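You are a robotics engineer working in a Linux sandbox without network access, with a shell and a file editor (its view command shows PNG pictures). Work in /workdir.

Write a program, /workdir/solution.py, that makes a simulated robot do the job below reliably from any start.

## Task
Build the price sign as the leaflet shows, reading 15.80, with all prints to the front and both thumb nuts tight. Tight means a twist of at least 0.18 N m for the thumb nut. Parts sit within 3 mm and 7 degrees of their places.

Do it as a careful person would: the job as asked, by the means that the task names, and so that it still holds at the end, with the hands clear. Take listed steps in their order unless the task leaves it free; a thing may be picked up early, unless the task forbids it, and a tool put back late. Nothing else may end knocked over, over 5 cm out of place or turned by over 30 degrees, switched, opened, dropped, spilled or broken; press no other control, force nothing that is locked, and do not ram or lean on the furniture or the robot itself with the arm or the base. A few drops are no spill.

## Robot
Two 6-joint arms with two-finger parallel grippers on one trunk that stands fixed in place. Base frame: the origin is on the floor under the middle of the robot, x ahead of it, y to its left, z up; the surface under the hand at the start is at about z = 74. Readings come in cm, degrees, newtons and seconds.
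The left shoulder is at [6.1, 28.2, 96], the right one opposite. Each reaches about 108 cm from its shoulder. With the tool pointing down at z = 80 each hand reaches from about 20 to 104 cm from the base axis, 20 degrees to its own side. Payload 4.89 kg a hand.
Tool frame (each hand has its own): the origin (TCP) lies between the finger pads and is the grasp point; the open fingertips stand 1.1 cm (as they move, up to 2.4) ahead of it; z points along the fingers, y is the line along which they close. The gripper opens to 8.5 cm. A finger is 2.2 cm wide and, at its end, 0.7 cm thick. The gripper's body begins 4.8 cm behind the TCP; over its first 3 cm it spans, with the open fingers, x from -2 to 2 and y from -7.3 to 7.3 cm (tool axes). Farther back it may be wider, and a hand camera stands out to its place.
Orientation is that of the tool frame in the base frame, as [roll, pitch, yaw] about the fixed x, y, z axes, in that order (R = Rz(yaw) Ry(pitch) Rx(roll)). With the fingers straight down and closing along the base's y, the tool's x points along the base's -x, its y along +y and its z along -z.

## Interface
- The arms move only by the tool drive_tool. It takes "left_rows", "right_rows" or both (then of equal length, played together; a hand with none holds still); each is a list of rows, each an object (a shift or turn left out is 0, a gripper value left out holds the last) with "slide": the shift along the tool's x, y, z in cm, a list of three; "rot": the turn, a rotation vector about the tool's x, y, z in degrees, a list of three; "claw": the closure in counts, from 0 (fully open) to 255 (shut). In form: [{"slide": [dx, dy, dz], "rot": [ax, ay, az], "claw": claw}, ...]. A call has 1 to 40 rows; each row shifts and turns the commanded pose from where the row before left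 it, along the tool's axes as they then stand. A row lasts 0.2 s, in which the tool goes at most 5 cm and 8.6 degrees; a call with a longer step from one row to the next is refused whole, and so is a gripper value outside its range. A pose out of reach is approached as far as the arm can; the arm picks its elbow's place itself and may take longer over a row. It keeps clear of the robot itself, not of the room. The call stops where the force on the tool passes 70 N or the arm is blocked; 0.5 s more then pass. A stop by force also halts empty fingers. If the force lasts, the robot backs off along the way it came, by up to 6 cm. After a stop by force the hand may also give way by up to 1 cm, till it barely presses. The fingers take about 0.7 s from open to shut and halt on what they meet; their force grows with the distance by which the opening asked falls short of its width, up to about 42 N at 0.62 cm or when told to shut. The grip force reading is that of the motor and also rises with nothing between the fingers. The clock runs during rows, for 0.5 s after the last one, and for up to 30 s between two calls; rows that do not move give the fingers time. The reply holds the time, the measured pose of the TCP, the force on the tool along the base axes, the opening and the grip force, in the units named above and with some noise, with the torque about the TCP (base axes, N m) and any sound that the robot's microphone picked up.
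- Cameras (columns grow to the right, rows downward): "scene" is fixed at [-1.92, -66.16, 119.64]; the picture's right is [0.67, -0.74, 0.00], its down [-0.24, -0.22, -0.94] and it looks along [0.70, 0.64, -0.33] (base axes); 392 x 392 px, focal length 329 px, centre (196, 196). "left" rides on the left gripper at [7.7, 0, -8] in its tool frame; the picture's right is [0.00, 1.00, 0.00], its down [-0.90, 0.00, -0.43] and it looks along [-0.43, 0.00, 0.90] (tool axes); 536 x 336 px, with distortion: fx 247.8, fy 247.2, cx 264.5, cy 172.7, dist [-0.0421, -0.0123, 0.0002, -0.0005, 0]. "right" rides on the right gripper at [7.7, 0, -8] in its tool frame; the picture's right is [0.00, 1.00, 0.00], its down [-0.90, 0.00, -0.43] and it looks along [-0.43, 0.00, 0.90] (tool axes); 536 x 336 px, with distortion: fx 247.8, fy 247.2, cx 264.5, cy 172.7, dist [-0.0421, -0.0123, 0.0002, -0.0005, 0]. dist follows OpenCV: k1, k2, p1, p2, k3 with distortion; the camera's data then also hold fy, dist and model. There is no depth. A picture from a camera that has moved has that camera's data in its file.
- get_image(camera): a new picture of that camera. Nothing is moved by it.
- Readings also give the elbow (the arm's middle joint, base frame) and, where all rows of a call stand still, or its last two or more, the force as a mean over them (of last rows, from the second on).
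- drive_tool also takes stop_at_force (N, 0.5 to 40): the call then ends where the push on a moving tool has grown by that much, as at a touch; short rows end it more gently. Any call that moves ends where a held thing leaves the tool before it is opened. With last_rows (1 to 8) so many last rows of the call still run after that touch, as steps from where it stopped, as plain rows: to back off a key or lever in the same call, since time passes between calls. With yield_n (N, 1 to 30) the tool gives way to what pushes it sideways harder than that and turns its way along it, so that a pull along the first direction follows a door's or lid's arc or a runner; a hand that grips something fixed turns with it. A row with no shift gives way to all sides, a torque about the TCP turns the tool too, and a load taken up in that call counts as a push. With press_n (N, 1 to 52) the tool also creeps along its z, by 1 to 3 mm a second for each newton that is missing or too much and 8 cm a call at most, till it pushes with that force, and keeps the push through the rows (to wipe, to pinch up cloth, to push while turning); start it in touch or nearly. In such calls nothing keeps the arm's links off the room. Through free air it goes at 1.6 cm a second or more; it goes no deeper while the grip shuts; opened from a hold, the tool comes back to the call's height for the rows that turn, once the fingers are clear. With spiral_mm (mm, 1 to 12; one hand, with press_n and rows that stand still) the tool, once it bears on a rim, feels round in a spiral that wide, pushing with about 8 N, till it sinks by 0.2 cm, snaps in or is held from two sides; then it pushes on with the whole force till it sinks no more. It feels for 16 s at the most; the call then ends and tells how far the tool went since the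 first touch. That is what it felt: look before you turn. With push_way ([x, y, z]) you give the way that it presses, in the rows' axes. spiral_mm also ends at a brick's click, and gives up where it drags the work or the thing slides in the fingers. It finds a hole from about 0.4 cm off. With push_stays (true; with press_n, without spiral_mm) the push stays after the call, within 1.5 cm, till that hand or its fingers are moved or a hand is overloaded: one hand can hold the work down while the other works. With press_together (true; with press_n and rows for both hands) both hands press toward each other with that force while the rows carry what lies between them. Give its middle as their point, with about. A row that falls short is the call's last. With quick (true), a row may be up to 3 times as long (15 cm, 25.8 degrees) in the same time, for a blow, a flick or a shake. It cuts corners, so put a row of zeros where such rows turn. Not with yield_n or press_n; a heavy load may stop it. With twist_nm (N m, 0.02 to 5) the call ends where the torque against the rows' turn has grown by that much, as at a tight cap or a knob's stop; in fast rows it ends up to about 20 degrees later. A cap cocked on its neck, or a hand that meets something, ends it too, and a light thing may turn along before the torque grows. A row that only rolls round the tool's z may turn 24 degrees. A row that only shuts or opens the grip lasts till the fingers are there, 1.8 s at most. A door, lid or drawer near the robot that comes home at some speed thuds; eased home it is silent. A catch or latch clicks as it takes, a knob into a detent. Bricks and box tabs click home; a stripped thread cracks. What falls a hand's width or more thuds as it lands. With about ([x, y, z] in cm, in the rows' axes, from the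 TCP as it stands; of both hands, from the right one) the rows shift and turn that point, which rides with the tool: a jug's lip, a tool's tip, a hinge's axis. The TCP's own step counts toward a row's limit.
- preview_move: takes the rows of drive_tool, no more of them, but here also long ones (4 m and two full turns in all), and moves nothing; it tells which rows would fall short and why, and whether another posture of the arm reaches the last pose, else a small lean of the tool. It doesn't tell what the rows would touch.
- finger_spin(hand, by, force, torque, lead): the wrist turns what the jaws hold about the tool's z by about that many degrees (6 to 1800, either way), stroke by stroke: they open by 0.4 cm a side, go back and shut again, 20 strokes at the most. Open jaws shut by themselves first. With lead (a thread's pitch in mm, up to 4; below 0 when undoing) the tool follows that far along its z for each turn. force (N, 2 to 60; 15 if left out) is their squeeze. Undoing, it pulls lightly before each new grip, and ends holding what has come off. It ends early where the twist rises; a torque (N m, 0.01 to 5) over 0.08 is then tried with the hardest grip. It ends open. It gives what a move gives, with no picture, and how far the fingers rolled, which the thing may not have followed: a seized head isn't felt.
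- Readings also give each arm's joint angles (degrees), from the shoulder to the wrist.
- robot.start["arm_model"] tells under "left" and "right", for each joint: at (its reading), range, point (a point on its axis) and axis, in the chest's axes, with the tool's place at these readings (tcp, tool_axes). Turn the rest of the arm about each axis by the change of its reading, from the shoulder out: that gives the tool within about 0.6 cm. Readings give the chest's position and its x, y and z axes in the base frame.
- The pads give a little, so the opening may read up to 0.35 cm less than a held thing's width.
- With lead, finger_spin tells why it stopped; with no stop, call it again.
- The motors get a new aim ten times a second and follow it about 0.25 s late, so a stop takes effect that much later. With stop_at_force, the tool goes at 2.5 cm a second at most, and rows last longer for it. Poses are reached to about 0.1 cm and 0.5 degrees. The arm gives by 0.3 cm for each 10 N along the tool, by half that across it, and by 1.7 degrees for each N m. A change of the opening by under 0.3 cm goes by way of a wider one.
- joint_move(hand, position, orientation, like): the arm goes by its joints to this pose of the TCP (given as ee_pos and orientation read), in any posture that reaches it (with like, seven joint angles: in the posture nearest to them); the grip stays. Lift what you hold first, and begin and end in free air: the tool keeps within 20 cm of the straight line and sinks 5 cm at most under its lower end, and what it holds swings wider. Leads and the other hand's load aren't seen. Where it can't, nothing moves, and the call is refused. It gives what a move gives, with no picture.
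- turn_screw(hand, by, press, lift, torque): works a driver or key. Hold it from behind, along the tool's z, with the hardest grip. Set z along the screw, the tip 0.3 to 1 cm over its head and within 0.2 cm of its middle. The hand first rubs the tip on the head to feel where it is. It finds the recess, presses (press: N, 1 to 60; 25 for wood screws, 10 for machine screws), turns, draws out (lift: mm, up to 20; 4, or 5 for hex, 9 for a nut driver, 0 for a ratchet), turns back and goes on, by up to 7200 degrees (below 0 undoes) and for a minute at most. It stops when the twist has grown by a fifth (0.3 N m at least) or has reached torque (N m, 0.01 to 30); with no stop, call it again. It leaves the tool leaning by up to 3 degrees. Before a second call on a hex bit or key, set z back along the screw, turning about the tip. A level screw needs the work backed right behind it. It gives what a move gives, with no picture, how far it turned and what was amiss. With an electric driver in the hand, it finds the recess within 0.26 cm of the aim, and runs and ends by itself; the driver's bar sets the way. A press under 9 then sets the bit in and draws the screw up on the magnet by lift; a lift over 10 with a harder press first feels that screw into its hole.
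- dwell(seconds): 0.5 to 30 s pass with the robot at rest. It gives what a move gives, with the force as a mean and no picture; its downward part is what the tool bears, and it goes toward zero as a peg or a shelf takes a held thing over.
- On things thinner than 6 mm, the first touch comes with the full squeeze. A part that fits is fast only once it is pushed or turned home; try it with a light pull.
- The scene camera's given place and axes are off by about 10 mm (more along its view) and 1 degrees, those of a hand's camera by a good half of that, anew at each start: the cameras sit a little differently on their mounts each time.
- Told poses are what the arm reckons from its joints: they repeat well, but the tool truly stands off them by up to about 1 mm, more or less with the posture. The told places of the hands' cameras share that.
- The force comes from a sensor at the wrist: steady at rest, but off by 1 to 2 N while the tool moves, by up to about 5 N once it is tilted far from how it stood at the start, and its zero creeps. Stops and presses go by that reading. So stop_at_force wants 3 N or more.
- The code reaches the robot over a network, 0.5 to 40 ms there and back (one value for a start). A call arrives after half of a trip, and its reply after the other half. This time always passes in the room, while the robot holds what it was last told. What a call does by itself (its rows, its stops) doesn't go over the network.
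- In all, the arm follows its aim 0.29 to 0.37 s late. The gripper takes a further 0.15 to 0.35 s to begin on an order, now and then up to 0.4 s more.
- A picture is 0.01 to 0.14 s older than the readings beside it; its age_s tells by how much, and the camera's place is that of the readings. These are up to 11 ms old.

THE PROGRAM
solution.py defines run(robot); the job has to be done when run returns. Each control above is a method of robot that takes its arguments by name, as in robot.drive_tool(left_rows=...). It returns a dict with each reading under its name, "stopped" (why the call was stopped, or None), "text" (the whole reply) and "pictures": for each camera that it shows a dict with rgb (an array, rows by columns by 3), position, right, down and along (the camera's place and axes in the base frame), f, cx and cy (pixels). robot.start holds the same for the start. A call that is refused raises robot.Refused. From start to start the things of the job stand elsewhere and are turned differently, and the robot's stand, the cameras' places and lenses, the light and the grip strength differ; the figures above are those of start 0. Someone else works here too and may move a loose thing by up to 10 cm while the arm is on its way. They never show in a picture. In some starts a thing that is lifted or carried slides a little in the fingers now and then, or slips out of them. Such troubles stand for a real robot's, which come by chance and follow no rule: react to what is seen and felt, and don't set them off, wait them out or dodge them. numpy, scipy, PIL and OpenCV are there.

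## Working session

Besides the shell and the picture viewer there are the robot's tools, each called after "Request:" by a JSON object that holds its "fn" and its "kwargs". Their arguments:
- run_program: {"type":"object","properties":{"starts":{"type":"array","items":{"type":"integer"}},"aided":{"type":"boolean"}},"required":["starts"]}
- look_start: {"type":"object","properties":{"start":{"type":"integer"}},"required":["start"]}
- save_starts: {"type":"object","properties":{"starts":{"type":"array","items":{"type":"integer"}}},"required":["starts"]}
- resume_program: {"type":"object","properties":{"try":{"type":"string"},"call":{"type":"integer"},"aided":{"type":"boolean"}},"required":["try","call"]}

Start 0 reads:
clock: 0.0
left_ee_pos: [57.23, 28.99, 104.08]
left_orientation: [-180.0, 0.0, 180.0]
left_ft_force: [0.0, 0.0, 0.0]
left_torque: [0.0, 0.0, 0.0]
left_opening: 8.52
left_gripper_force: 0.0
left_joint angles: [-0.4, 4.4, 0.0, 100.5, 104.9, 90.0, -0.4]
left_elbow: [9.3, 41.3, 138.39]
right_ee_pos: [54.51, -12.98, 104.43]
right_orientation: [-180.0, -0.1, -179.9]
right_ft_force: [0.0, 0.0, 0.0]
right_torque: [0.0, 0.0, 0.0]
right_opening: 8.52
right_gripper_force: 0.0
right_joint angles: [17.2, 9.3, 0.0, 94.4, 103.6, 90.0, 17.1]
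right_elbow: [12.4, -39.29, 137.9]
chest position: [0.0, 0.0, 95.99]
chest axes: [[1.0, 0.0, 0.0], [0.0, 1.0, 0.0], [0.0, 0.0, 1.0]]
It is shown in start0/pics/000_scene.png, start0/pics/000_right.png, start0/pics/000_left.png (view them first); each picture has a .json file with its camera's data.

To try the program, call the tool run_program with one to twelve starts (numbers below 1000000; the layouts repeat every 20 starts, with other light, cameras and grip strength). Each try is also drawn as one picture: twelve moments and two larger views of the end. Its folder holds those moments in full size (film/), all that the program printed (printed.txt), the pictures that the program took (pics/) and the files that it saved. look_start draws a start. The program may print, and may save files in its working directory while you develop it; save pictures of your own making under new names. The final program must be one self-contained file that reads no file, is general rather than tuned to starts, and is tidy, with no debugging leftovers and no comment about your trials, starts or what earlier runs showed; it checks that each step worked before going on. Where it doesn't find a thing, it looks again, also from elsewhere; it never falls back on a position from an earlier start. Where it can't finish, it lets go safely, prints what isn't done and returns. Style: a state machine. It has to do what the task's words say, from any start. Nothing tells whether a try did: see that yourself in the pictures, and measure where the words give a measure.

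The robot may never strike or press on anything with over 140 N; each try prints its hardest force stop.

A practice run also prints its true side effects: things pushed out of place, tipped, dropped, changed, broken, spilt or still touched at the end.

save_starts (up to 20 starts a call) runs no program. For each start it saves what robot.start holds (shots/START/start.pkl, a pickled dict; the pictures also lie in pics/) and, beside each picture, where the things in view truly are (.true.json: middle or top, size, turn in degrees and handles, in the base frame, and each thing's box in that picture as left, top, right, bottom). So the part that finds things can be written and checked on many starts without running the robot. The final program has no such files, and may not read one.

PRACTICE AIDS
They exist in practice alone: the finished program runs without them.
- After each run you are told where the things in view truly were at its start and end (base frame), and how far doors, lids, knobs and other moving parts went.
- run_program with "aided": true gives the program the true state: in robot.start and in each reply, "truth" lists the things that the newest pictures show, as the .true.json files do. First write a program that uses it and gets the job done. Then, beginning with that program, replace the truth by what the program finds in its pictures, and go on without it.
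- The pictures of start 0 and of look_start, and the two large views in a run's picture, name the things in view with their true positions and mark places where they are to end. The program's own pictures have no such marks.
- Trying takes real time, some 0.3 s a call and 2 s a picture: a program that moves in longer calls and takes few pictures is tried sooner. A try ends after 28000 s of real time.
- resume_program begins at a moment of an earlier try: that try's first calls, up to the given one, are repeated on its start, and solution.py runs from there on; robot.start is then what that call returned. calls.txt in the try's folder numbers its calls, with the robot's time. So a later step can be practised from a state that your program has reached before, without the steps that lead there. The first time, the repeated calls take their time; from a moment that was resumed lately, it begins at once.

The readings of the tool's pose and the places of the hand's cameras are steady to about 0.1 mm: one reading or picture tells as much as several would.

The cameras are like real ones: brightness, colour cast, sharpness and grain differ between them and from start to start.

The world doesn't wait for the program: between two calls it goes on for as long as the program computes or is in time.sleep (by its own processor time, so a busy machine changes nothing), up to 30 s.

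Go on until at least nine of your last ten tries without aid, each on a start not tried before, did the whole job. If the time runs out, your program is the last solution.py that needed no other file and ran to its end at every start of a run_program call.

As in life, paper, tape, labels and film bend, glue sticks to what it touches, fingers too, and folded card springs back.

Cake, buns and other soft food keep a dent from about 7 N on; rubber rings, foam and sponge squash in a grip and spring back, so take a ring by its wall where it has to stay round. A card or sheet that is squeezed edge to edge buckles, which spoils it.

```bash
cd /workdir; ls -laR . | head -50; nproc; free -g; python3 -c "import cv2, numpy, scipy, PIL; print(cv2.__version__, numpy.__version__, scipy.__version__, PIL.__version__)"; for f in start0/pics/*.json; do echo $f; cat $f; echo; done
```

```text
.:
total 16
drwxr-xr-x  4 agent agent 4096 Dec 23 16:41 .
drwxr-xr-x 22 root  root  4096 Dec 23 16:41 ..
drwxr-xr-x  2 agent agent 4096 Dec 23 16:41 pics
drwxr-xr-x  3 agent agent 4096 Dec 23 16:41 start0

./pics:
total 8
drwxr-xr-x 2 agent agent 4096 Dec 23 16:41 .
drwxr-xr-x 4 agent agent 4096 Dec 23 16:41 ..

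./start0:
total 12
drwxr-xr-x 3 agent agent 4096 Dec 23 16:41 .
drwxr-xr-x 4 agent agent 4096 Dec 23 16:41 ..
drwxr-xr-x 2 agent agent 4096 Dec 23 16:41 pics

./start0/pics:
total 764
drwxr-xr-x 2 agent agent   4096 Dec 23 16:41 .
drwxr-xr-x 3 agent agent   4096 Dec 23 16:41 ..
-rw-r--r-- 1 agent agent    269 Jan  1  1970 000_left.json
-rw-r--r-- 1 agent agent 273050 Jan  1  1970 000_left.png
-rw-r--r-- 1 agent agent    275 Jan  1  1970 000_right.json
-rw-r--r-- 1 agent agent 236821 Jan  1  1970 000_right.png
-rw-r--r-- 1 agent agent    195 Jan  1  1970 000_scene.json
-rw-r--r-- 1 agent agent 246670 Jan  1  1970 000_scene.png
2
               total        used        free      shared  buff/cache   available
Mem:               3           0           3           0           0           3
Swap:              0           0           0
4.12.0 2.3.5 1.16.1 12.3.0
start0/pics/000_left.json
{"position": [49.54, 29.06, 111.97], "right": [0.001, 1.0, -0.0], "down": [0.9027, -0.001, 0.4302], "along": [0.4302, -0.0004, -0.9027], "f": 247.8, "cx": 264.5, "cy": 172.7, "fy": 247.2, "dist": [-0.0421, -0.0123, 0.0002, -0.0005, 0], "model": "radial", "age_s": 0.13}
start0/pics/000_right.json
{"position": [46.95, -13.06, 112.57], "right": [0.0001, 1.0, -0.0005], "down": [0.9034, 0.0001, 0.4287], "along": [0.4287, -0.0004, -0.9034], "f": 247.8, "cx": 264.5, "cy": 172.7, "fy": 247.2, "dist": [-0.0421, -0.0123, 0.0002, -0.0005, 0], "model": "radial", "age_s": 0.117}
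start0/pics/000_scene.json
{"position": [-1.92, -66.16, 119.64], "right": [0.6729, -0.7397, 0.0], "down": [-0.244, -0.2219, -0.944], "along": [0.6983, 0.6352, -0.3298], "f": 328.9, "cx": 196.0, "cy": 196.0, "age_s": 0.137}
```

View /workdir/start0/pics/000_scene.png

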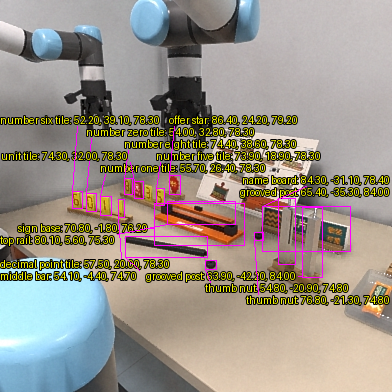

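View /workdir/start0/pics/000_right.png

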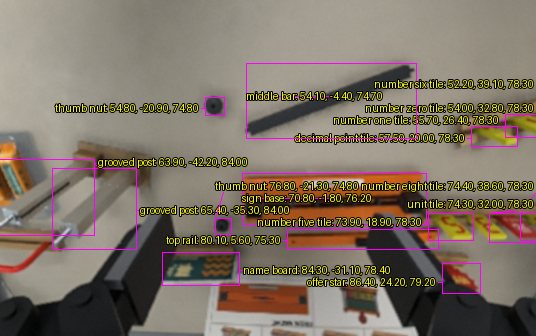

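View /workdir/start0/pics/000_left.png

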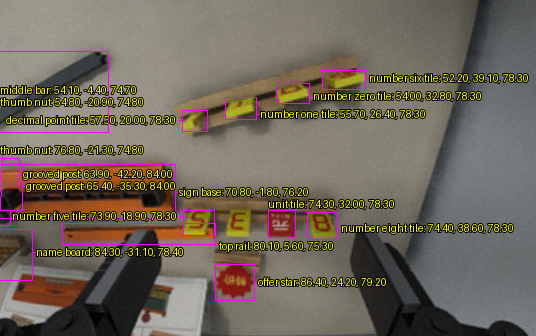

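Request:
{"fn": "save_starts", "kwargs": {"starts": [0,1,2,3,4,5,6,7,8,9,10,11,12,13,14,15,16,17,18,19]}}

```text
shots/0: start.pkl, pics/000_scene.true.json, pics/000_right.true.json, pics/000_left.true.json
shots/1: start.pkl, pics/000_scene.true.json, pics/000_right.true.json, pics/000_left.true.json
shots/2: start.pkl, pics/000_scene.true.json, pics/000_right.true.json, pics/000_left.true.json
shots/3: start.pkl, pics/000_scene.true.json, pics/000_right.true.json, pics/000_left.true.json
shots/4: start.pkl, pics/000_scene.true.json, pics/000_right.true.json, pics/000_left.true.json
shots/5: start.pkl, pics/000_scene.true.json, pics/000_right.true.json, pics/000_left.true.json
shots/6: start.pkl, pics/000_scene.true.json, pics/000_right.true.json, pics/000_left.true.json
shots/7: start.pkl, pics/000_scene.true.json, pics/000_right.true.json, pics/000_left.true.json
shots/8: start.pkl, pics/000_scene.true.json, pics/000_right.true.json, pics/000_left.true.json
shots/9: start.pkl, pics/000_scene.true.json, pics/000_right.true.json, pics/000_left.true.json
shots/10: start.pkl, pics/000_scene.true.json, pics/000_right.true.json, pics/000_left.true.json
shots/11: start.pkl, pics/000_scene.true.json, pics/000_right.true.json, pics/000_left.true.json
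shots/12: start.pkl, pics/000_scene.true.json, pics/000_right.true.json, pics/000_left.true.json
shots/13: start.pkl, pics/000_scene.true.json, pics/000_right.true.json, pics/000_left.true.json
shots/14: start.pkl, pics/000_scene.true.json, pics/000_right.true.json, pics/000_left.true.json
shots/15: start.pkl, pics/000_scene.true.json, pics/000_right.true.json, pics/000_left.true.json
shots/16: start.pkl, pics/000_scene.true.json, pics/000_right.true.json, pics/000_left.true.json
shots/17: start.pkl, pics/000_scene.true.json, pics/000_right.true.json, pics/000_left.true.json
shots/18: start.pkl, pics/000_scene.true.json, pics/000_right.true.json, pics/000_left.true.json
shots/19: start.pkl, pics/000_scene.true.json, pics/000_right.true.json, pics/000_left.true.json
```

```bash
cd /workdir; ls -R shots/0 pics; for c in scene right left; do echo $c; cat shots/0/pics/000_$c.true.json; echo; done; python3 -c "
import pickle
d=pickle.load(open('shots/0/start.pkl','rb'))
for k,v in d.items():
    if k=='pictures':
        for c,p in v.items(): print(c,{a:(b if a!='rgb' else b.shape) for a,b in p.items()})
    else: print(k,':',v)
"
```

```text
pics:

shots/0:
pics
start.pkl

shots/0/pics:
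000_left.json
000_left.png
000_left.true.json
000_right.json
000_right.png
000_right.true.json
000_scene.json
000_scene.png
000_scene.true.json
scene
{"time_s": 0.0, "things": [{"name": "sign base", "centre": [70.8, -1.8, 76.2], "size": [30.4, 9.0, 4.4], "yaw": -88.0, "tilt": 0, "foot_top_z": [74.0, 78.4], "box": [154, 203, 244, 245]}, {"name": "number one tile", "centre": [55.7, 26.4, 78.3], "size": [3.4, 0.9, 7.0], "yaw": -75.0, "tilt": 0, "foot_top_z": [74.8, 81.8], "box": [100, 196, 111, 215]}, {"name": "number five tile", "centre": [73.9, 18.9, 78.3], "size": [3.4, 0.9, 7.0], "yaw": -91.0, "tilt": 0, "foot_top_z": [74.8, 81.8], "box": [156, 188, 164, 205]}, {"name": "decimal point tile", "centre": [57.5, 20.0, 78.3], "size": [1.6, 0.9, 7.0], "yaw": -75.0, "tilt": 0, "foot_top_z": [74.8, 81.8], "box": [118, 199, 124, 217]}, {"name": "number eight tile", "centre": [74.4, 38.6, 78.3], "size": [3.4, 0.9, 7.0], "yaw": -91.0, "tilt": 0, "foot_top_z": [74.8, 81.8], "box": [124, 178, 132, 194]}, {"name": "number zero tile", "centre": [54.0, 32.8, 78.3], "size": [3.4, 0.9, 7.0], "yaw": -75.0, "tilt": 0, "foot_top_z": [74.8, 81.8], "box": [86, 193, 96, 211]}, {"name": "unit tile", "centre": [74.3, 32.0, 78.3], "size": [4.2, 0.8, 7.0], "yaw": -91.0, "tilt": 0, "foot_top_z": [74.8, 81.8], "box": [134, 181, 143, 198]}, {"name": "grooved post", "centre": [65.4, -35.3, 84.0], "size": [2.0, 2.0, 18.4], "yaw": -103.0, "tilt": 0, "foot_top_z": [74.8, 93.2], "box": [278, 198, 295, 264]}, {"name": "grooved post", "centre": [63.9, -42.2, 84.0], "size": [2.0, 2.0, 18.4], "yaw": 77.0, "tilt": 0, "foot_top_z": [74.8, 93.2], "box": [302, 207, 322, 277]}, {"name": "middle bar", "centre": [54.1, -4.4, 74.7], "size": [25.6, 1.8, 1.4], "yaw": 111.0, "tilt": 0, "foot_top_z": [74.0, 75.4], "box":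 [125, 236, 207, 257]}, {"name": "name board", "centre": [84.3, -31.1, 78.4], "size": [25.6, 0.4, 7.2], "yaw": -87.0, "tilt": 0, "foot_top_z": [74.8, 82.0], "box": [262, 206, 350, 251]}, {"name": "top rail", "centre": [80.1, 5.6, 75.3], "size": [29.2, 2.4, 2.6], "yaw": -88.0, "tilt": 0, "foot_top_z": [74.0, 76.6], "box": [167, 201, 235, 224]}, {"name": "offer star", "centre": [86.4, 24.2, 79.2], "size": [7.2, 0.4, 8.8], "yaw": -97.0, "tilt": 0, "foot_top_z": [74.8, 83.6], "box": [169, 175, 180, 194]}, {"name": "thumb nut", "centre": [54.8, -20.9, 74.8], "size": [2.6, 2.6, 1.6], "yaw": -142.0, "tilt": 0, "foot_top_z": [74.0, 75.6], "box": [205, 260, 216, 269]}, {"name": "thumb nut", "centre": [76.8, -21.3, 74.8], "size": [2.6, 2.6, 1.6], "yaw": -175.0, "tilt": 0, "foot_top_z": [74.0, 75.6], "box": [254, 232, 263, 240]}, {"name": "number six tile", "centre": [52.2, 39.1, 78.3], "size": [3.4, 0.9, 7.0], "yaw": -75.0, "tilt": 0, "foot_top_z": [74.8, 81.8], "box": [72, 191, 82, 208]}]}
right
{"time_s": 0.0, "things": [{"name": "sign base", "centre": [70.8, -1.8, 76.2], "size": [30.4, 9.0, 4.4], "yaw": -88.0, "tilt": 0, "foot_top_z": [74.0, 78.4], "box": [242, 173, 426, 224]}, {"name": "number one tile", "centre": [55.7, 26.4, 78.3], "size": [3.4, 0.9, 7.0], "yaw": -75.0, "tilt": 0, "foot_top_z": [74.8, 81.8], "box": [505, 114, 561, 137]}, {"name": "number five tile", "centre": [73.9, 18.9, 78.3], "size": [3.4, 0.9, 7.0], "yaw": -91.0, "tilt": 0, "foot_top_z": [74.8, 81.8], "box": [428, 213, 473, 240]}, {"name": "decimal point tile", "centre": [57.5, 20.0, 78.3], "size": [1.6, 0.9, 7.0], "yaw": -75.0, "tilt": 0, "foot_top_z": [74.8, 81.8], "box": [471, 126, 517, 146]}, {"name": "number eight tile", "centre": [74.4, 38.6, 78.3], "size": [3.4, 0.9, 7.0], "yaw": -91.0, "tilt": 0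, "foot_top_z": [74.8, 81.8], "box": [520, 213, 564, 240]}, {"name": "number zero tile", "centre": [54.0, 32.8, 78.3], "size": [3.4, 0.9, 7.0], "yaw": -75.0, "tilt": 0, "foot_top_z": [74.8, 81.8], "box": [539, 106, 585, 130]}, {"name": "unit tile", "centre": [74.3, 32.0, 78.3], "size": [4.2, 0.8, 7.0], "yaw": -91.0, "tilt": 0, "foot_top_z": [74.8, 81.8], "box": [489, 213, 541, 242]}, {"name": "grooved post", "centre": [65.4, -35.3, 84.0], "size": [2.0, 2.0, 18.4], "yaw": -103.0, "tilt": 0, "foot_top_z": [74.8, 93.2], "box": [52, 168, 136, 249]}, {"name": "grooved post", "centre": [63.9, -42.2, 84.0], "size": [2.0, 2.0, 18.4], "yaw": 77.0, "tilt": 0, "foot_top_z": [74.8, 93.2], "box": [-8, 159, 94, 235]}, {"name": "middle bar", "centre": [54.1, -4.4, 74.7], "size": [25.6, 1.8, 1.4], "yaw": 111.0, "tilt": 0, "foot_top_z": [74.0, 75.4], "box": [246, 63, 416, 138]}, {"name": "name board", "centre": [84.3, -31.1, 78.4], "size": [25.6, 0.4, 7.2], "yaw": -87.0, "tilt": 0, "foot_top_z": [74.8, 82.0], "box": [162, 252, 239, 285]}, {"name": "top rail", "centre": [80.1, 5.6, 75.3], "size": [29.2, 2.4, 2.6], "yaw": -88.0, "tilt": 0, "foot_top_z": [74.0, 76.6], "box": [287, 229, 438, 249]}, {"name": "offer star", "centre": [86.4, 24.2, 79.2], "size": [7.2, 0.4, 8.8], "yaw": -97.0, "tilt": 0, "foot_top_z": [74.8, 83.6], "box": [442, 263, 480, 293]}, {"name": "thumb nut", "centre": [54.8, -20.9, 74.8], "size": [2.6, 2.6, 1.6], "yaw": -142.0, "tilt": 0, "foot_top_z": [74.0, 75.6], "box": [205, 97, 224, 115]}, {"name": "thumb nut", "centre": [76.8, -21.3, 74.8], "size": [2.6, 2.6, 1.6], "yaw": -175.0, "tilt": 0, "foot_top_z": [74.0, 75.6], "box": [215, 218, 231, 234]}, {"name": "number six tile", "centre": [52.2, 39.1, 78.3], "size": [3.4, 0.9, 7.0], "yaw": -75.0, "tilt": 0, "foot_top_z":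 [74.8, 81.8], "box": [566, 98, 583, 127]}]}
left
{"time_s": 0.0, "things": [{"name": "sign base", "centre": [70.8, -1.8, 76.2], "size": [30.4, 9.0, 4.4], "yaw": -88.0, "tilt": 0, "foot_top_z": [74.0, 78.4], "box": [-8, 164, 175, 218]}, {"name": "number one tile", "centre": [55.7, 26.4, 78.3], "size": [3.4, 0.9, 7.0], "yaw": -75.0, "tilt": 0, "foot_top_z": [74.8, 81.8], "box": [225, 97, 256, 119]}, {"name": "number five tile", "centre": [73.9, 18.9, 78.3], "size": [3.4, 0.9, 7.0], "yaw": -91.0, "tilt": 0, "foot_top_z": [74.8, 81.8], "box": [183, 210, 214, 235]}, {"name": "decimal point tile", "centre": [57.5, 20.0, 78.3], "size": [1.6, 0.9, 7.0], "yaw": -75.0, "tilt": 0, "foot_top_z": [74.8, 81.8], "box": [182, 110, 207, 131]}, {"name": "number eight tile", "centre": [74.4, 38.6, 78.3], "size": [3.4, 0.9, 7.0], "yaw": -91.0, "tilt": 0, "foot_top_z": [74.8, 81.8], "box": [307, 212, 337, 239]}, {"name": "number zero tile", "centre": [54.0, 32.8, 78.3], "size": [3.4, 0.9, 7.0], "yaw": -75.0, "tilt": 0, "foot_top_z": [74.8, 81.8], "box": [276, 83, 309, 103]}, {"name": "unit tile", "centre": [74.3, 32.0, 78.3], "size": [4.2, 0.8, 7.0], "yaw": -91.0, "tilt": 0, "foot_top_z": [74.8, 81.8], "box": [268, 210, 295, 237]}, {"name": "grooved post", "centre": [65.4, -35.3, 84.0], "size": [2.0, 2.0, 18.4], "yaw": -103.0, "tilt": 0, "foot_top_z": [74.8, 93.2], "box": [-63, 164, 22, 210]}, {"name": "grooved post", "centre": [63.9, -42.2, 84.0], "size": [2.0, 2.0, 18.4], "yaw": 77.0, "tilt": 0, "foot_top_z": [74.8, 93.2], "box": [-61, 158, 19, 185]}, {"name": "middle bar", "centre": [54.1, -4.4, 74.7], "size": [25.6, 1.8, 1.4], "yaw": 111.0, "tilt": 0, "foot_top_z": [74.0, 75.4], "box": [-19, 51, 108, 132]}, {"name": "name board", "centre": [84.3, -31.1, 78.4], "size": [25.6, 0.4, 7.2],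 "yaw": -87.0, "tilt": 0, "foot_top_z": [74.8, 82.0], "box": [-59, 229, 32, 280]}, {"name": "top rail", "centre": [80.1, 5.6, 75.3], "size": [29.2, 2.4, 2.6], "yaw": -88.0, "tilt": 0, "foot_top_z": [74.0, 76.6], "box": [62, 223, 215, 244]}, {"name": "offer star", "centre": [86.4, 24.2, 79.2], "size": [7.2, 0.4, 8.8], "yaw": -97.0, "tilt": 0, "foot_top_z": [74.8, 83.6], "box": [215, 264, 254, 300]}, {"name": "thumb nut", "centre": [54.8, -20.9, 74.8], "size": [2.6, 2.6, 1.6], "yaw": -142.0, "tilt": 0, "foot_top_z": [74.0, 75.6], "box": [-48, 95, -32, 115]}, {"name": "thumb nut", "centre": [76.8, -21.3, 74.8], "size": [2.6, 2.6, 1.6], "yaw": -175.0, "tilt": 0, "foot_top_z": [74.0, 75.6], "box": [-5, 210, 10, 225]}, {"name": "number six tile", "centre": [52.2, 39.1, 78.3], "size": [3.4, 0.9, 7.0], "yaw": -75.0, "tilt": 0, "foot_top_z": [74.8, 81.8], "box": [322, 70, 365, 89]}]}
stopped : None
text : clock: 0.0
left_ee_pos: [57.23, 28.99, 104.08]
left_orientation: [-180.0, 0.0, 180.0]
left_ft_force: [0.0, 0.0, 0.0]
left_torque: [0.0, 0.0, 0.0]
left_opening: 8.52
left_gripper_force: 0.0
left_joint angles: [-0.4, 4.4, 0.0, 100.5, 104.9, 90.0, -0.4]
left_elbow: [9.3, 41.3, 138.39]
right_ee_pos: [54.51, -12.98, 104.43]
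right_orientation: [-180.0, -0.1, -179.9]
right_ft_force: [0.0, 0.0, 0.0]
right_torque: [0.0, 0.0, 0.0]
right_opening: 8.52
right_gripper_force: 0.0
right_joint angles: [17.2, 9.3, 0.0, 94.4, 103.6, 90.0, 17.1]
right_elbow: [12.4, -39.29, 137.9]
chest position: [0.0, 0.0, 95.99]
chest axes: [[1.0, 0.0, 0.0], [0.0, 1.0, 0.0], [0.0, 0.0, 1.0]]
clock : 0.0
left_ee_pos : [57.23, 28.99, 104.08]
left_orientation : [-180.0, 0.0, 180.0]
left_ft_force : [0.0, 0.0, 0.0]
left_torque : [0.0, 0.0, 0.0]
left_opening : 8.52
left_gripper_force : 0.0
left_joint angles : [-0.4, 4.4, 0.0, 100.5, 104.9, 90.0, -0.4]
left_elbow : [9.3, 41.3, 138.39]
right_ee_pos : [54.51, -12.98, 104.43]
right_orientation : [-180.0, -0.1, -179.9]
right_ft_force : [0.0, 0.0, 0.0]
right_torque : [0.0, 0.0, 0.0]
right_opening : 8.52
right_gripper_force : 0.0
right_joint angles : [17.2, 9.3, 0.0, 94.4, 103.6, 90.0, 17.1]
right_elbow : [12.4, -39.29, 137.9]
chest position : [0.0, 0.0, 95.99]
chest axes : [[1.0, 0.0, 0.0], [0.0, 1.0, 0.0], [0.0, 0.0, 1.0]]
scene {'position': array([ -1.92, -66.16, 119.64]), 'right': array([ 0.6729, -0.7397,  0.    ]), 'down': array([-0.244 , -0.2219, -0.944 ]), 'along': array([ 0.6983,  0.6352, -0.3298]), 'f': 328.9, 'cx': 196.0, 'cy': 196.0, 'age_s': 0.137, 'rgb': (392, 392, 3)}
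right {'position': array([ 46.95, -13.06, 112.57]), 'right': array([ 1.e-04,  1.e+00, -5.e-04]), 'down': array([9.034e-01, 1.000e-04, 4.287e-01]), 'along': array([ 4.287e-01, -4.000e-04, -9.034e-01]), 'f': 247.8, 'cx': 264.5, 'cy': 172.7, 'fy': 247.2, 'dist': array([-0.0421, -0.0123,  0.0002, -0.0005,  0.    ]), 'model': 'radial', 'age_s': 0.117, 'rgb': (336, 536, 3)}
left {'position': array([ 49.54,  29.06, 111.97]), 'right': array([ 0.001,  1.   , -0.   ]), 'down': array([ 0.9027, -0.001 ,  0.4302]), 'along': array([ 4.302e-01, -4.000e-04, -9.027e-01]), 'f': 247.8, 'cx': 264.5, 'cy': 172.7, 'fy': 247.2, 'dist': array([-0.0421, -0.0123,  0.0002, -0.0005,  0.    ]), 'model': 'radial', 'age_s': 0.13, 'rgb': (336, 536, 3)}
arm_model : {'left': {'at': [-0.41, 4.4, 0.0, 100.49, 104.86, 90.0, -0.41], 'range': [[-170.0, 170.0], [-95.0, 112.0], [0.0, 0.0], [2.0, 164.0], [-66.0, 273.0], [-170.0, 170.0], [-175.0, 175.0]], 'point': [[6.0, 42.0, 0.0], [6.1, 28.2, 0.0], [6.1, 28.2, 0.0], [9.27, 41.32, 42.37], [47.15, 41.6, 32.3], [47.24, 28.9, 32.3], [57.24, 28.97, 22.29]], 'axis': [[0.0, 0.0, -1.0], [-0.0072, 1.0, 0.0], [0.0, 0.0, 0.0], [-0.0072, 1.0, 0.0], [0.0072, -1.0, 0.0], [1.0, 0.0072, -0.0005], [0.0005, 0.0001, 1.0]], 'slides': [False, False, False, False, False, False, False], 'tcp': [57.23, 28.97, 8.09], 'tool_axes': [[-1.0, -0.0001, 0.0005], [-0.0001, 1.0, -0.0001], [-0.0005, -0.0001, -1.0]]}, 'right': {'at': [17.17, 9.3, 0.0, 94.39, 103.57, 89.98, 17.11], 'range': [[-170.0, 170.0], [-95.0, 112.0], [0.0, 0.0], [2.0, 164.0], [-66.0, 273.0], [-170.0, 170.0], [-175.0, 175.0]], 'point': [[6.0, -42.0, 0.0], [1.93, -28.81, 0.0], [1.93, -28.81, 0.0], [12.36, -39.3, 41.94], [48.75, -28.06, 32.66], [45.0, -15.93, 32.66], [54.53, -12.98, 22.64]], 'axis': [[0.0, 0.0, 1.0], [-0.2952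, 0.9554, 0.0], [0.0, 0.0, 0.0], [-0.2952, 0.9554, 0.0], [0.2952, -0.9554, 0.0], [-0.9554, -0.2952, 0.0022], [-0.0022, -0.0004, -1.0]], 'slides': [False, False, False, False, False, False, False], 'tcp': [54.5, -12.99, 8.43], 'tool_axes': [[-1.0, -0.001, 0.0022], [-0.001, 1.0, -0.0004], [-0.0022, -0.0004, -1.0]]}}
```

```bash
cd /workdir; mkdir -p v tools; cat > tools/mont.py <<'E'
import sys, cv2, numpy as np
# usage: mont.py out scale cols files...
out=sys.argv[1]; s=float(sys.argv[2]); cols=int(sys.argv[3]); fs=sys.argv[4:]
ims=[cv2.imread(f) for f in fs]
ims=[cv2.resize(i,None,fx=s,fy=s,interpolation=cv2.INTER_CUBIC if s>=1 else cv2.INTER_AREA) for i in ims]
h=max(i.shape[0] for i in ims); w=max(i.shape[1] for i in ims)
rows=(len(ims)+cols-1)//cols
M=np.zeros((rows*h,cols*w,3),np.uint8)
for k,i in enumerate(ims):
    r,c=divmod(k,cols); M[r*h:r*h+i.shape[0],c*w:c*w+i.shape[1]]=i
    cv2.putText(M,'/'.join(fs[k].split('/')[-3:])[-34:],(c*w+3,r*h+12),0,0.4,(0,255,0),1)
cv2.imwrite(out,M)
E
python3 tools/mont.py v/a.png 3 1 shots/0/pics/000_scene.png; python3 tools/mont.py v/b.png 2.5 1 shots/0/pics/000_right.png shots/0/pics/000_left.png
```

```text
(no output)
```

View /workdir/v/a.png

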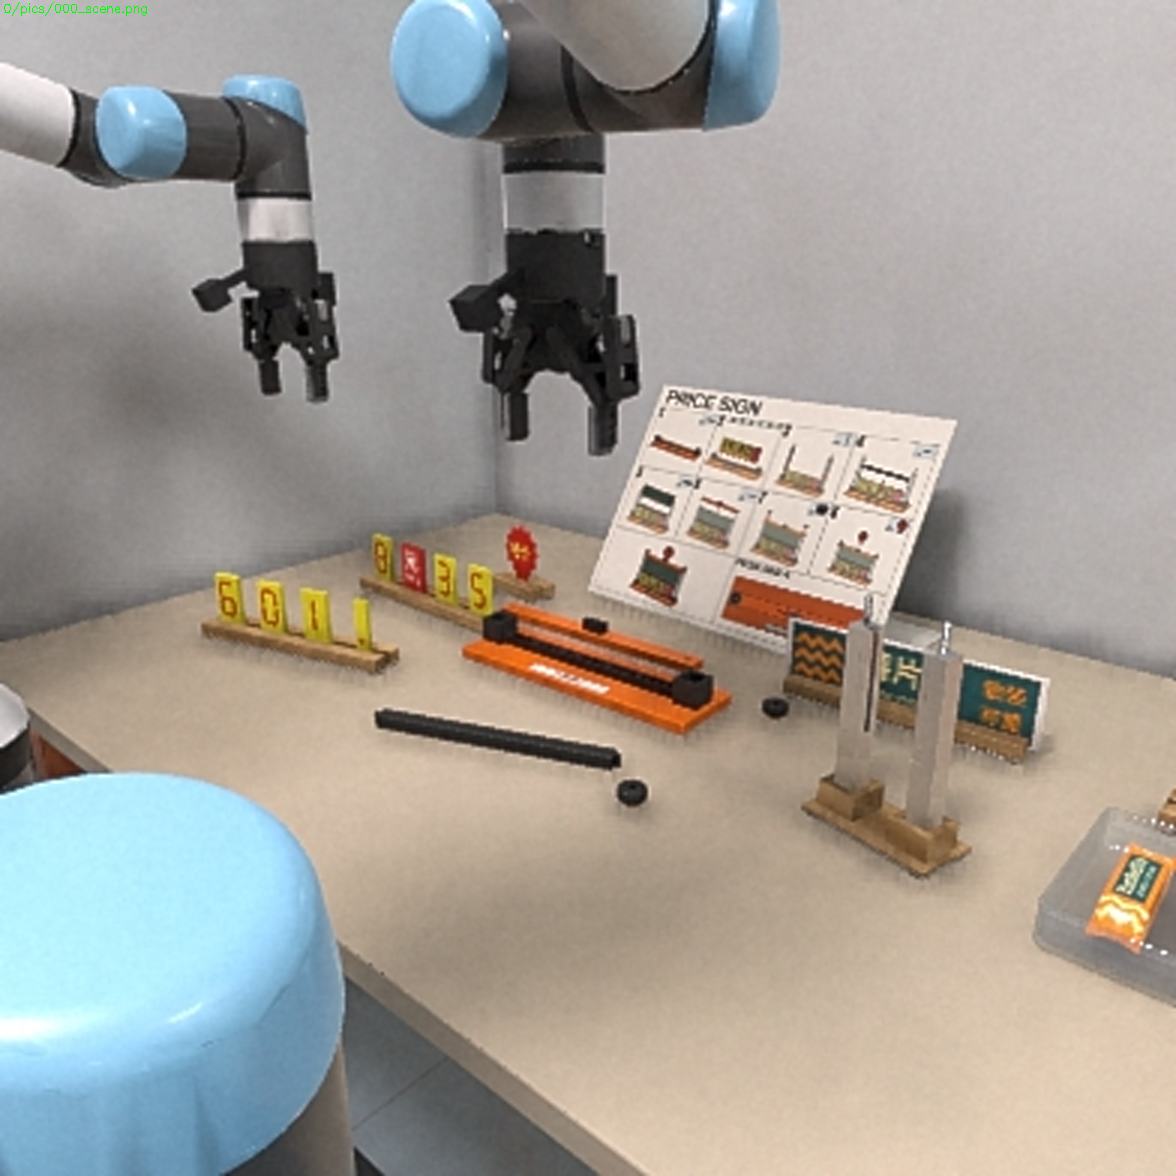

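View /workdir/v/b.png

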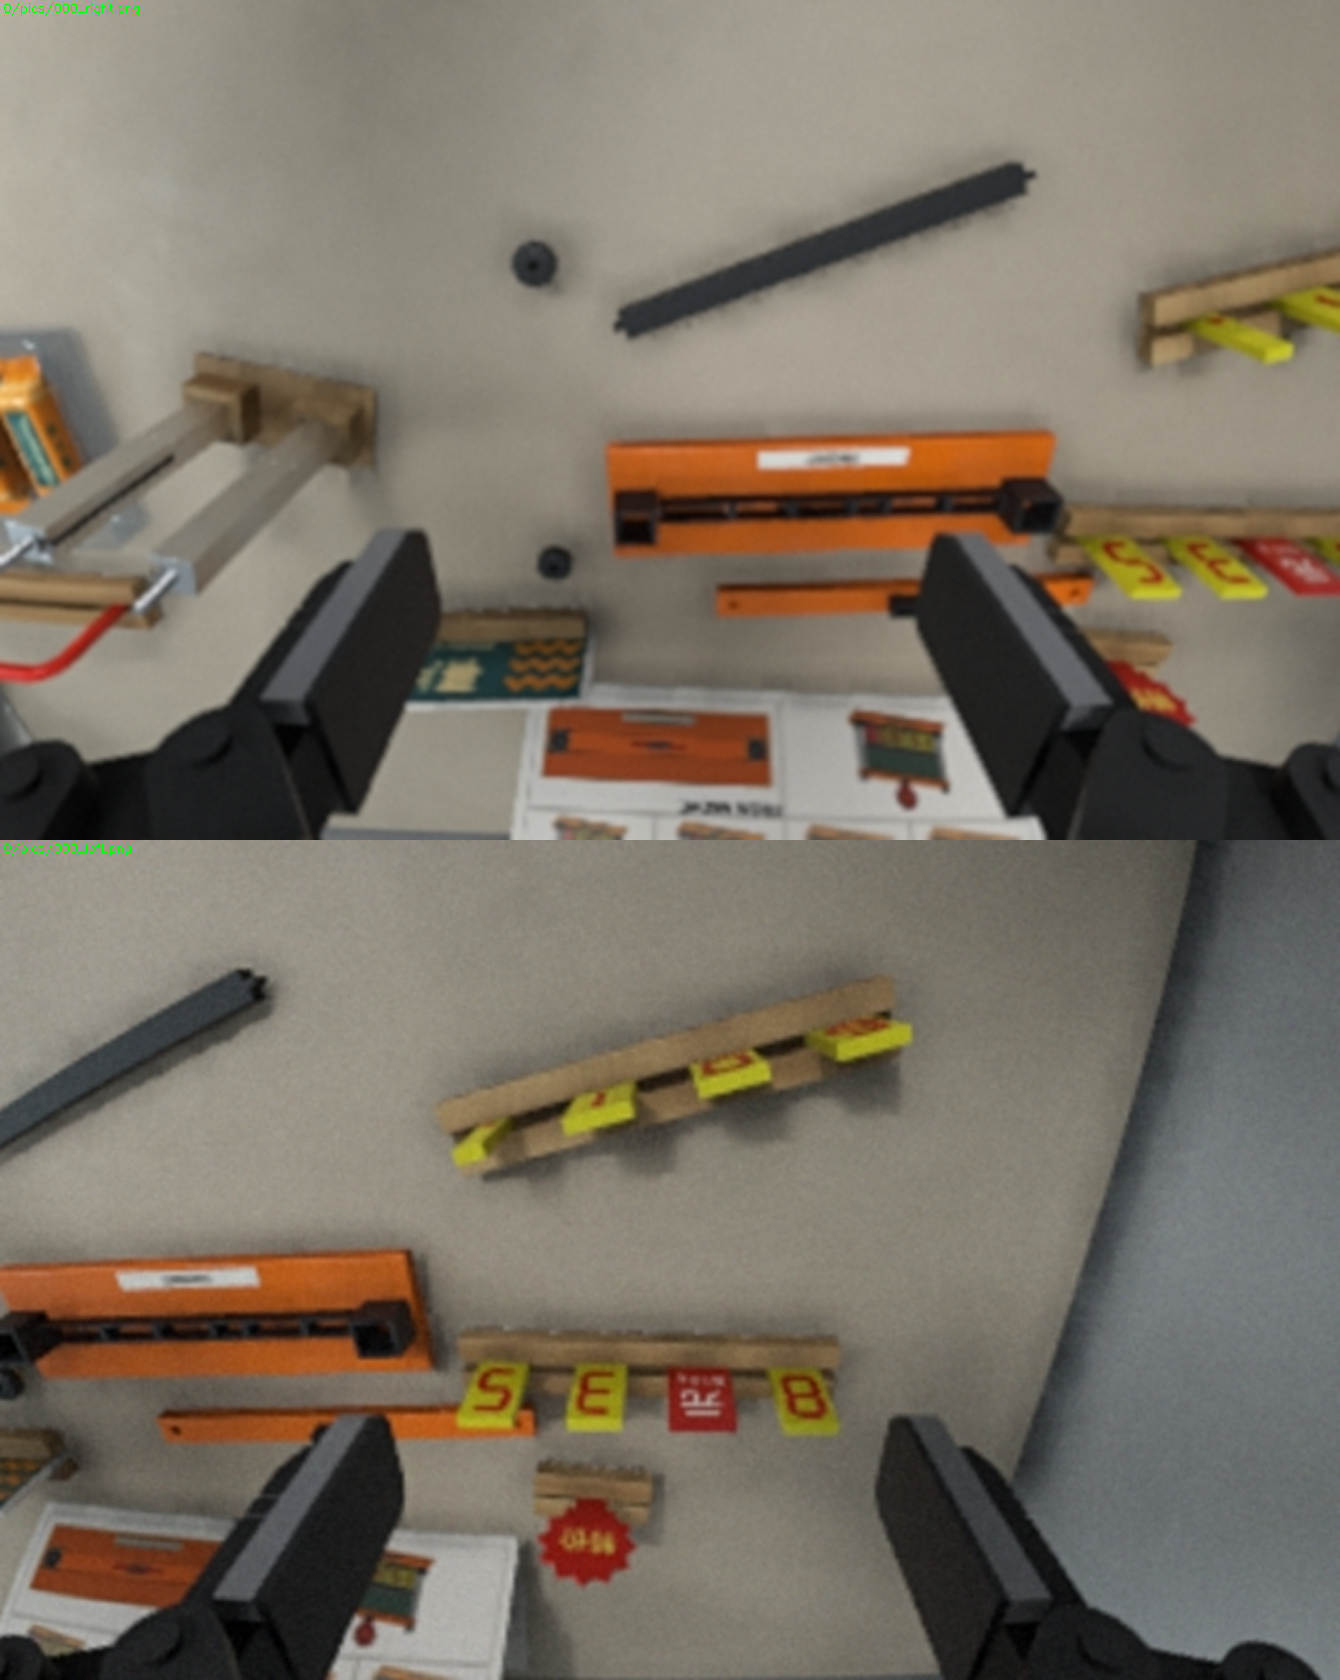

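```bash
cd /workdir; python3 tools/mont.py v/a.png 1.25 4 $(for i in 1 2 3 4 5 6 7 8 9 10 11 12; do echo shots/$i/pics/000_scene.png; done); cat > tools/truth.py <<'E'
import json,sys
for s in range(20):
    T={}
    for c in ('scene','right','left'):
        d=json.load(open(f'shots/{s}/pics/000_{c}.true.json'))
        for t in d['things']:
            T[(t['name'],tuple(t['centre']))]=t
    print(s,'; '.join(f"{k[0].replace('number ','').replace(' tile','')} {t['centre'][0]:.0f},{t['centre'][1]:.0f}@{t['yaw']:.0f}" for k,t in sorted(T.items())), 'z',sorted(T.items())[0][1]['foot_top_z'])
E
python3 tools/truth.py
```

```text
0 decimal point 58,20@-75; grooved post 64,-42@77; grooved post 65,-35@-103; middle bar 54,-4@111; name board 84,-31@-87; eight 74,39@-91; five 74,19@-91; one 56,26@-75; six 52,39@-75; zero 54,33@-75; offer star 86,24@-97; sign base 71,-2@-88; thumb nut 55,-21@-142; thumb nut 77,-21@-175; top rail 80,6@-88; unit 74,32@-91 z [74.8, 81.8]
1 decimal point 44,15@-106; grooved post 55,-35@-79; grooved post 56,-42@101; middle bar 50,-4@104; name board 70,-34@-99; eight 70,44@-106; five 64,25@-106; one 46,21@-106; six 49,34@-106; zero 48,27@-106; offer star 80,32@-60; sign base 64,-4@-92; thumb nut 51,-22@-37; thumb nut 61,-27@-116; top rail 77,6@111; unit 68,38@-106 z [74.8, 81.8]
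2 decimal point 57,26@-90; grooved post 56,-38@82; grooved post 57,-32@-98; middle bar 47,-15@-101; name board 81,-29@-100; eight 65,42@-90; five 65,22@-90; one 57,33@-90; six 57,46@-90; zero 57,39@-90; offer star 83,18@-95; sign base 59,-0@-97; thumb nut 62,-22@124; thumb nut 79,-12@10; top rail 71,0@-94; unit 65,36@-90 z [74.8, 81.8]
3 decimal point 45,22@-91; grooved post 50,-41@78; grooved post 52,-34@-102; middle bar 42,-16@43; name board 76,-34@-101; eight 62,44@-85; five 63,24@-85; one 45,29@-91; three 63,31@-85; zero 45,35@-91; offer star 87,25@-105; sign base 60,0@-91; thumb nut 59,-25@-100; thumb nut 65,-23@-45; top rail 76,2@70; unit 62,38@-85 z [74.8, 81.8]
4 decimal point 68,26@-71; grooved post 67,-40@63; grooved post 71,-34@-117; middle bar 62,12@167; name board 90,-30@-83; eight 75,43@-75; five 80,24@-75; one 65,32@-71; six 61,44@-71; zero 63,38@-71; offer star 88,27@-76; sign base 46,-10@110; thumb nut 70,-8@-25; thumb nut 71,-14@-53; top rail 79,2@-167; unit 77,36@-75 z [74.8, 81.8]
5 decimal point 55,24@-59; grooved post 64,-44@66; grooved post 67,-38@-114; middle bar 45,0@-165; name board 82,-34@-97; eight 69,42@-98; five 67,22@-98; one 52,30@-59; three 68,28@-98; zero 49,36@-59; offer star 80,27@-124; sign base 68,-1@-83; thumb nut 55,-17@-156; thumb nut 61,-25@-103; top rail 79,-1@82; unit 68,35@-98 z [74.8, 81.8]
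6 decimal point 42,28@-115; grooved post 39,-20@-84; grooved post 40,-26@96; middle bar 44,4@138; name board 73,-31@-105; eight 65,48@-106; five 60,30@-106; one 45,34@-115; six 50,46@-115; zero 48,40@-115; offer star 77,36@-57; sign base 63,4@-82; thumb nut 56,-22@48; thumb nut 56,-17@-71; top rail 76,12@-83; unit 63,42@-106 z [74.8, 81.8]
7 decimal point 42,24@-91; grooved post 45,-26@-67; grooved post 47,-33@113; middle bar 44,6@-63; name board 78,-26@-91; eight 64,51@-87; five 65,31@-87; one 42,30@-91; three 65,38@-87; zero 42,37@-91; offer star 80,40@-89; sign base 61,7@-90; thumb nut 72,-3@21; thumb nut 79,-8@30; top rail 77,16@-68; unit 65,44@-87 z [74.8, 81.8]
8 decimal point 52,22@-99; grooved post 57,-37@78; grooved post 58,-30@-102; middle bar 45,-1@27; name board 70,-34@-77; eight 68,43@-89; five 68,24@-89; one 53,28@-99; six 56,41@-99; zero 54,35@-99; offer star 83,29@-55; sign base 65,0@-92; thumb nut 54,-22@-22; thumb nut 61,-21@38; top rail 78,-2@86; unit 68,37@-89 z [74.8, 81.8]
9 decimal point 50,22@-117; grooved post 70,-44@90; grooved post 70,-37@-90; middle bar 42,-1@106; name board 80,-32@-93; eight 67,37@-93; five 66,17@-93; one 52,28@-117; six 58,40@-117; zero 56,34@-117; offer star 79,21@-70; sign base 63,-4@-87; thumb nut 43,-24@-24; thumb nut 70,-27@-17; top rail 79,-2@-77; unit 67,30@-93 z [74.8, 81.8]
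10 decimal point 49,23@-62; grooved post 51,-40@-51; grooved post 56,-46@129; middle bar 49,2@77; name board 75,-33@-109; eight 62,41@-92; five 62,22@-92; one 46,29@-62; three 62,28@-92; zero 43,34@-62; offer star 81,30@-102; sign base 64,-2@-90; thumb nut 51,-31@173; thumb nut 56,-23@12; top rail 77,4@-102; unit 62,35@-92 z [74.8, 81.8]
11 decimal point 59,22@-80; grooved post 60,-36@-67; grooved post 63,-43@113; middle bar 46,-1@36; name board 75,-36@-78; eight 66,43@-84; five 68,23@-84; one 58,28@-80; six 56,41@-80; zero 57,35@-80; offer star 87,21@-78; sign base 71,-3@-88; thumb nut 60,-14@-113; thumb nut 61,-27@170; top rail 80,0@-91; unit 67,36@-84 z [74.8, 81.8]
12 decimal point 50,25@-76; grooved post 41,-40@53; grooved post 45,-34@-127; middle bar 80,0@-85; name board 61,-22@-85; eight 64,34@-95; five 62,14@-95; one 48,31@-76; six 45,44@-76; zero 46,38@-76; offer star 76,20@-103; sign base 48,1@-85; thumb nut 36,-16@-41; thumb nut 48,-25@136; top rail 74,-4@90; unit 63,27@-95 z [74.8, 81.8]
13 decimal point 50,24@-81; grooved post 66,-45@73; grooved post 68,-39@-107; middle bar 44,-0@48; name board 79,-33@-106; eight 71,43@-109; five 64,24@-109; one 49,30@-81; three 66,30@-109; zero 48,37@-81; offer star 82,26@-91; sign base 65,-4@-97; thumb nut 48,-29@-117; thumb nut 54,-14@-97; top rail 78,-1@72; unit 68,36@-109 z [74.8, 81.8]
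14 decimal point 59,22@-85; grooved post 55,-44@77; grooved post 56,-37@-103; middle bar 52,-6@-121; name board 79,-32@-82; eight 67,46@-87; five 68,26@-87; one 58,29@-85; six 57,42@-85; zero 58,35@-85; offer star 78,29@-102; sign base 67,-0@-90; thumb nut 38,-18@50; thumb nut 69,-25@116; top rail 78,-2@-91; unit 67,39@-87 z [74.8, 81.8]
15 decimal point 34,23@-112; grooved post 48,-29@-53; grooved post 52,-35@127; middle bar 36,4@-84; name board 73,-25@-71; eight 65,53@-92; five 64,33@-92; one 37,29@-112; three 64,40@-92; zero 39,36@-112; offer star 78,38@-75; sign base 57,8@-81; thumb nut 43,-1@-33; thumb nut 54,-12@-166; top rail 73,8@66; unit 65,47@-92 z [74.8, 81.8]
16 decimal point 37,22@-111; grooved post 48,-33@85; grooved post 49,-26@-95; middle bar 43,3@27; name board 67,-29@-83; eight 60,48@-87; five 61,28@-87; one 39,28@-111; six 44,40@-111; zero 41,34@-111; offer star 74,32@-104; sign base 64,4@-92; thumb nut 37,-8@57; thumb nut 47,-19@47; top rail 73,10@94; unit 60,41@-87 z [74.8, 81.8]
17 decimal point 54,19@-62; grooved post 59,-34@-80; grooved post 60,-41@100; middle bar 44,-18@96; name board 83,-30@-94; eight 69,37@-90; five 69,17@-90; one 51,25@-62; three 69,23@-90; zero 48,31@-62; offer star 79,30@-105; sign base 48,4@177; thumb nut 62,-21@-107; thumb nut 65,-27@-46; top rail 77,-2@62; unit 69,30@-90 z [74.8, 81.8]
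18 decimal point 37,18@-90; grooved post 38,-37@66; grooved post 41,-30@-114; middle bar 38,-8@-89; name board 71,-19@-114; eight 64,50@-96; five 62,30@-96; one 37,25@-90; three 63,37@-96; zero 37,31@-90; offer star 73,31@-109; sign base 56,1@-97; thumb nut 45,-13@164; thumb nut 46,-19@150; top rail 71,8@-115; unit 63,43@-96 z [74.8, 81.8]
19 decimal point 47,24@-114; grooved post 52,-44@64; grooved post 55,-38@-116; middle bar 38,-8@-17; name board 74,-34@-97; eight 64,42@-85; five 66,22@-85; one 50,30@-114; six 55,42@-114; zero 53,36@-114; offer star 73,32@-105; sign base 60,1@-87; thumb nut 35,-23@26; thumb nut 42,-20@-69; top rail 72,-1@-95; unit 64,36@-85 z [74.8, 81.8]
```

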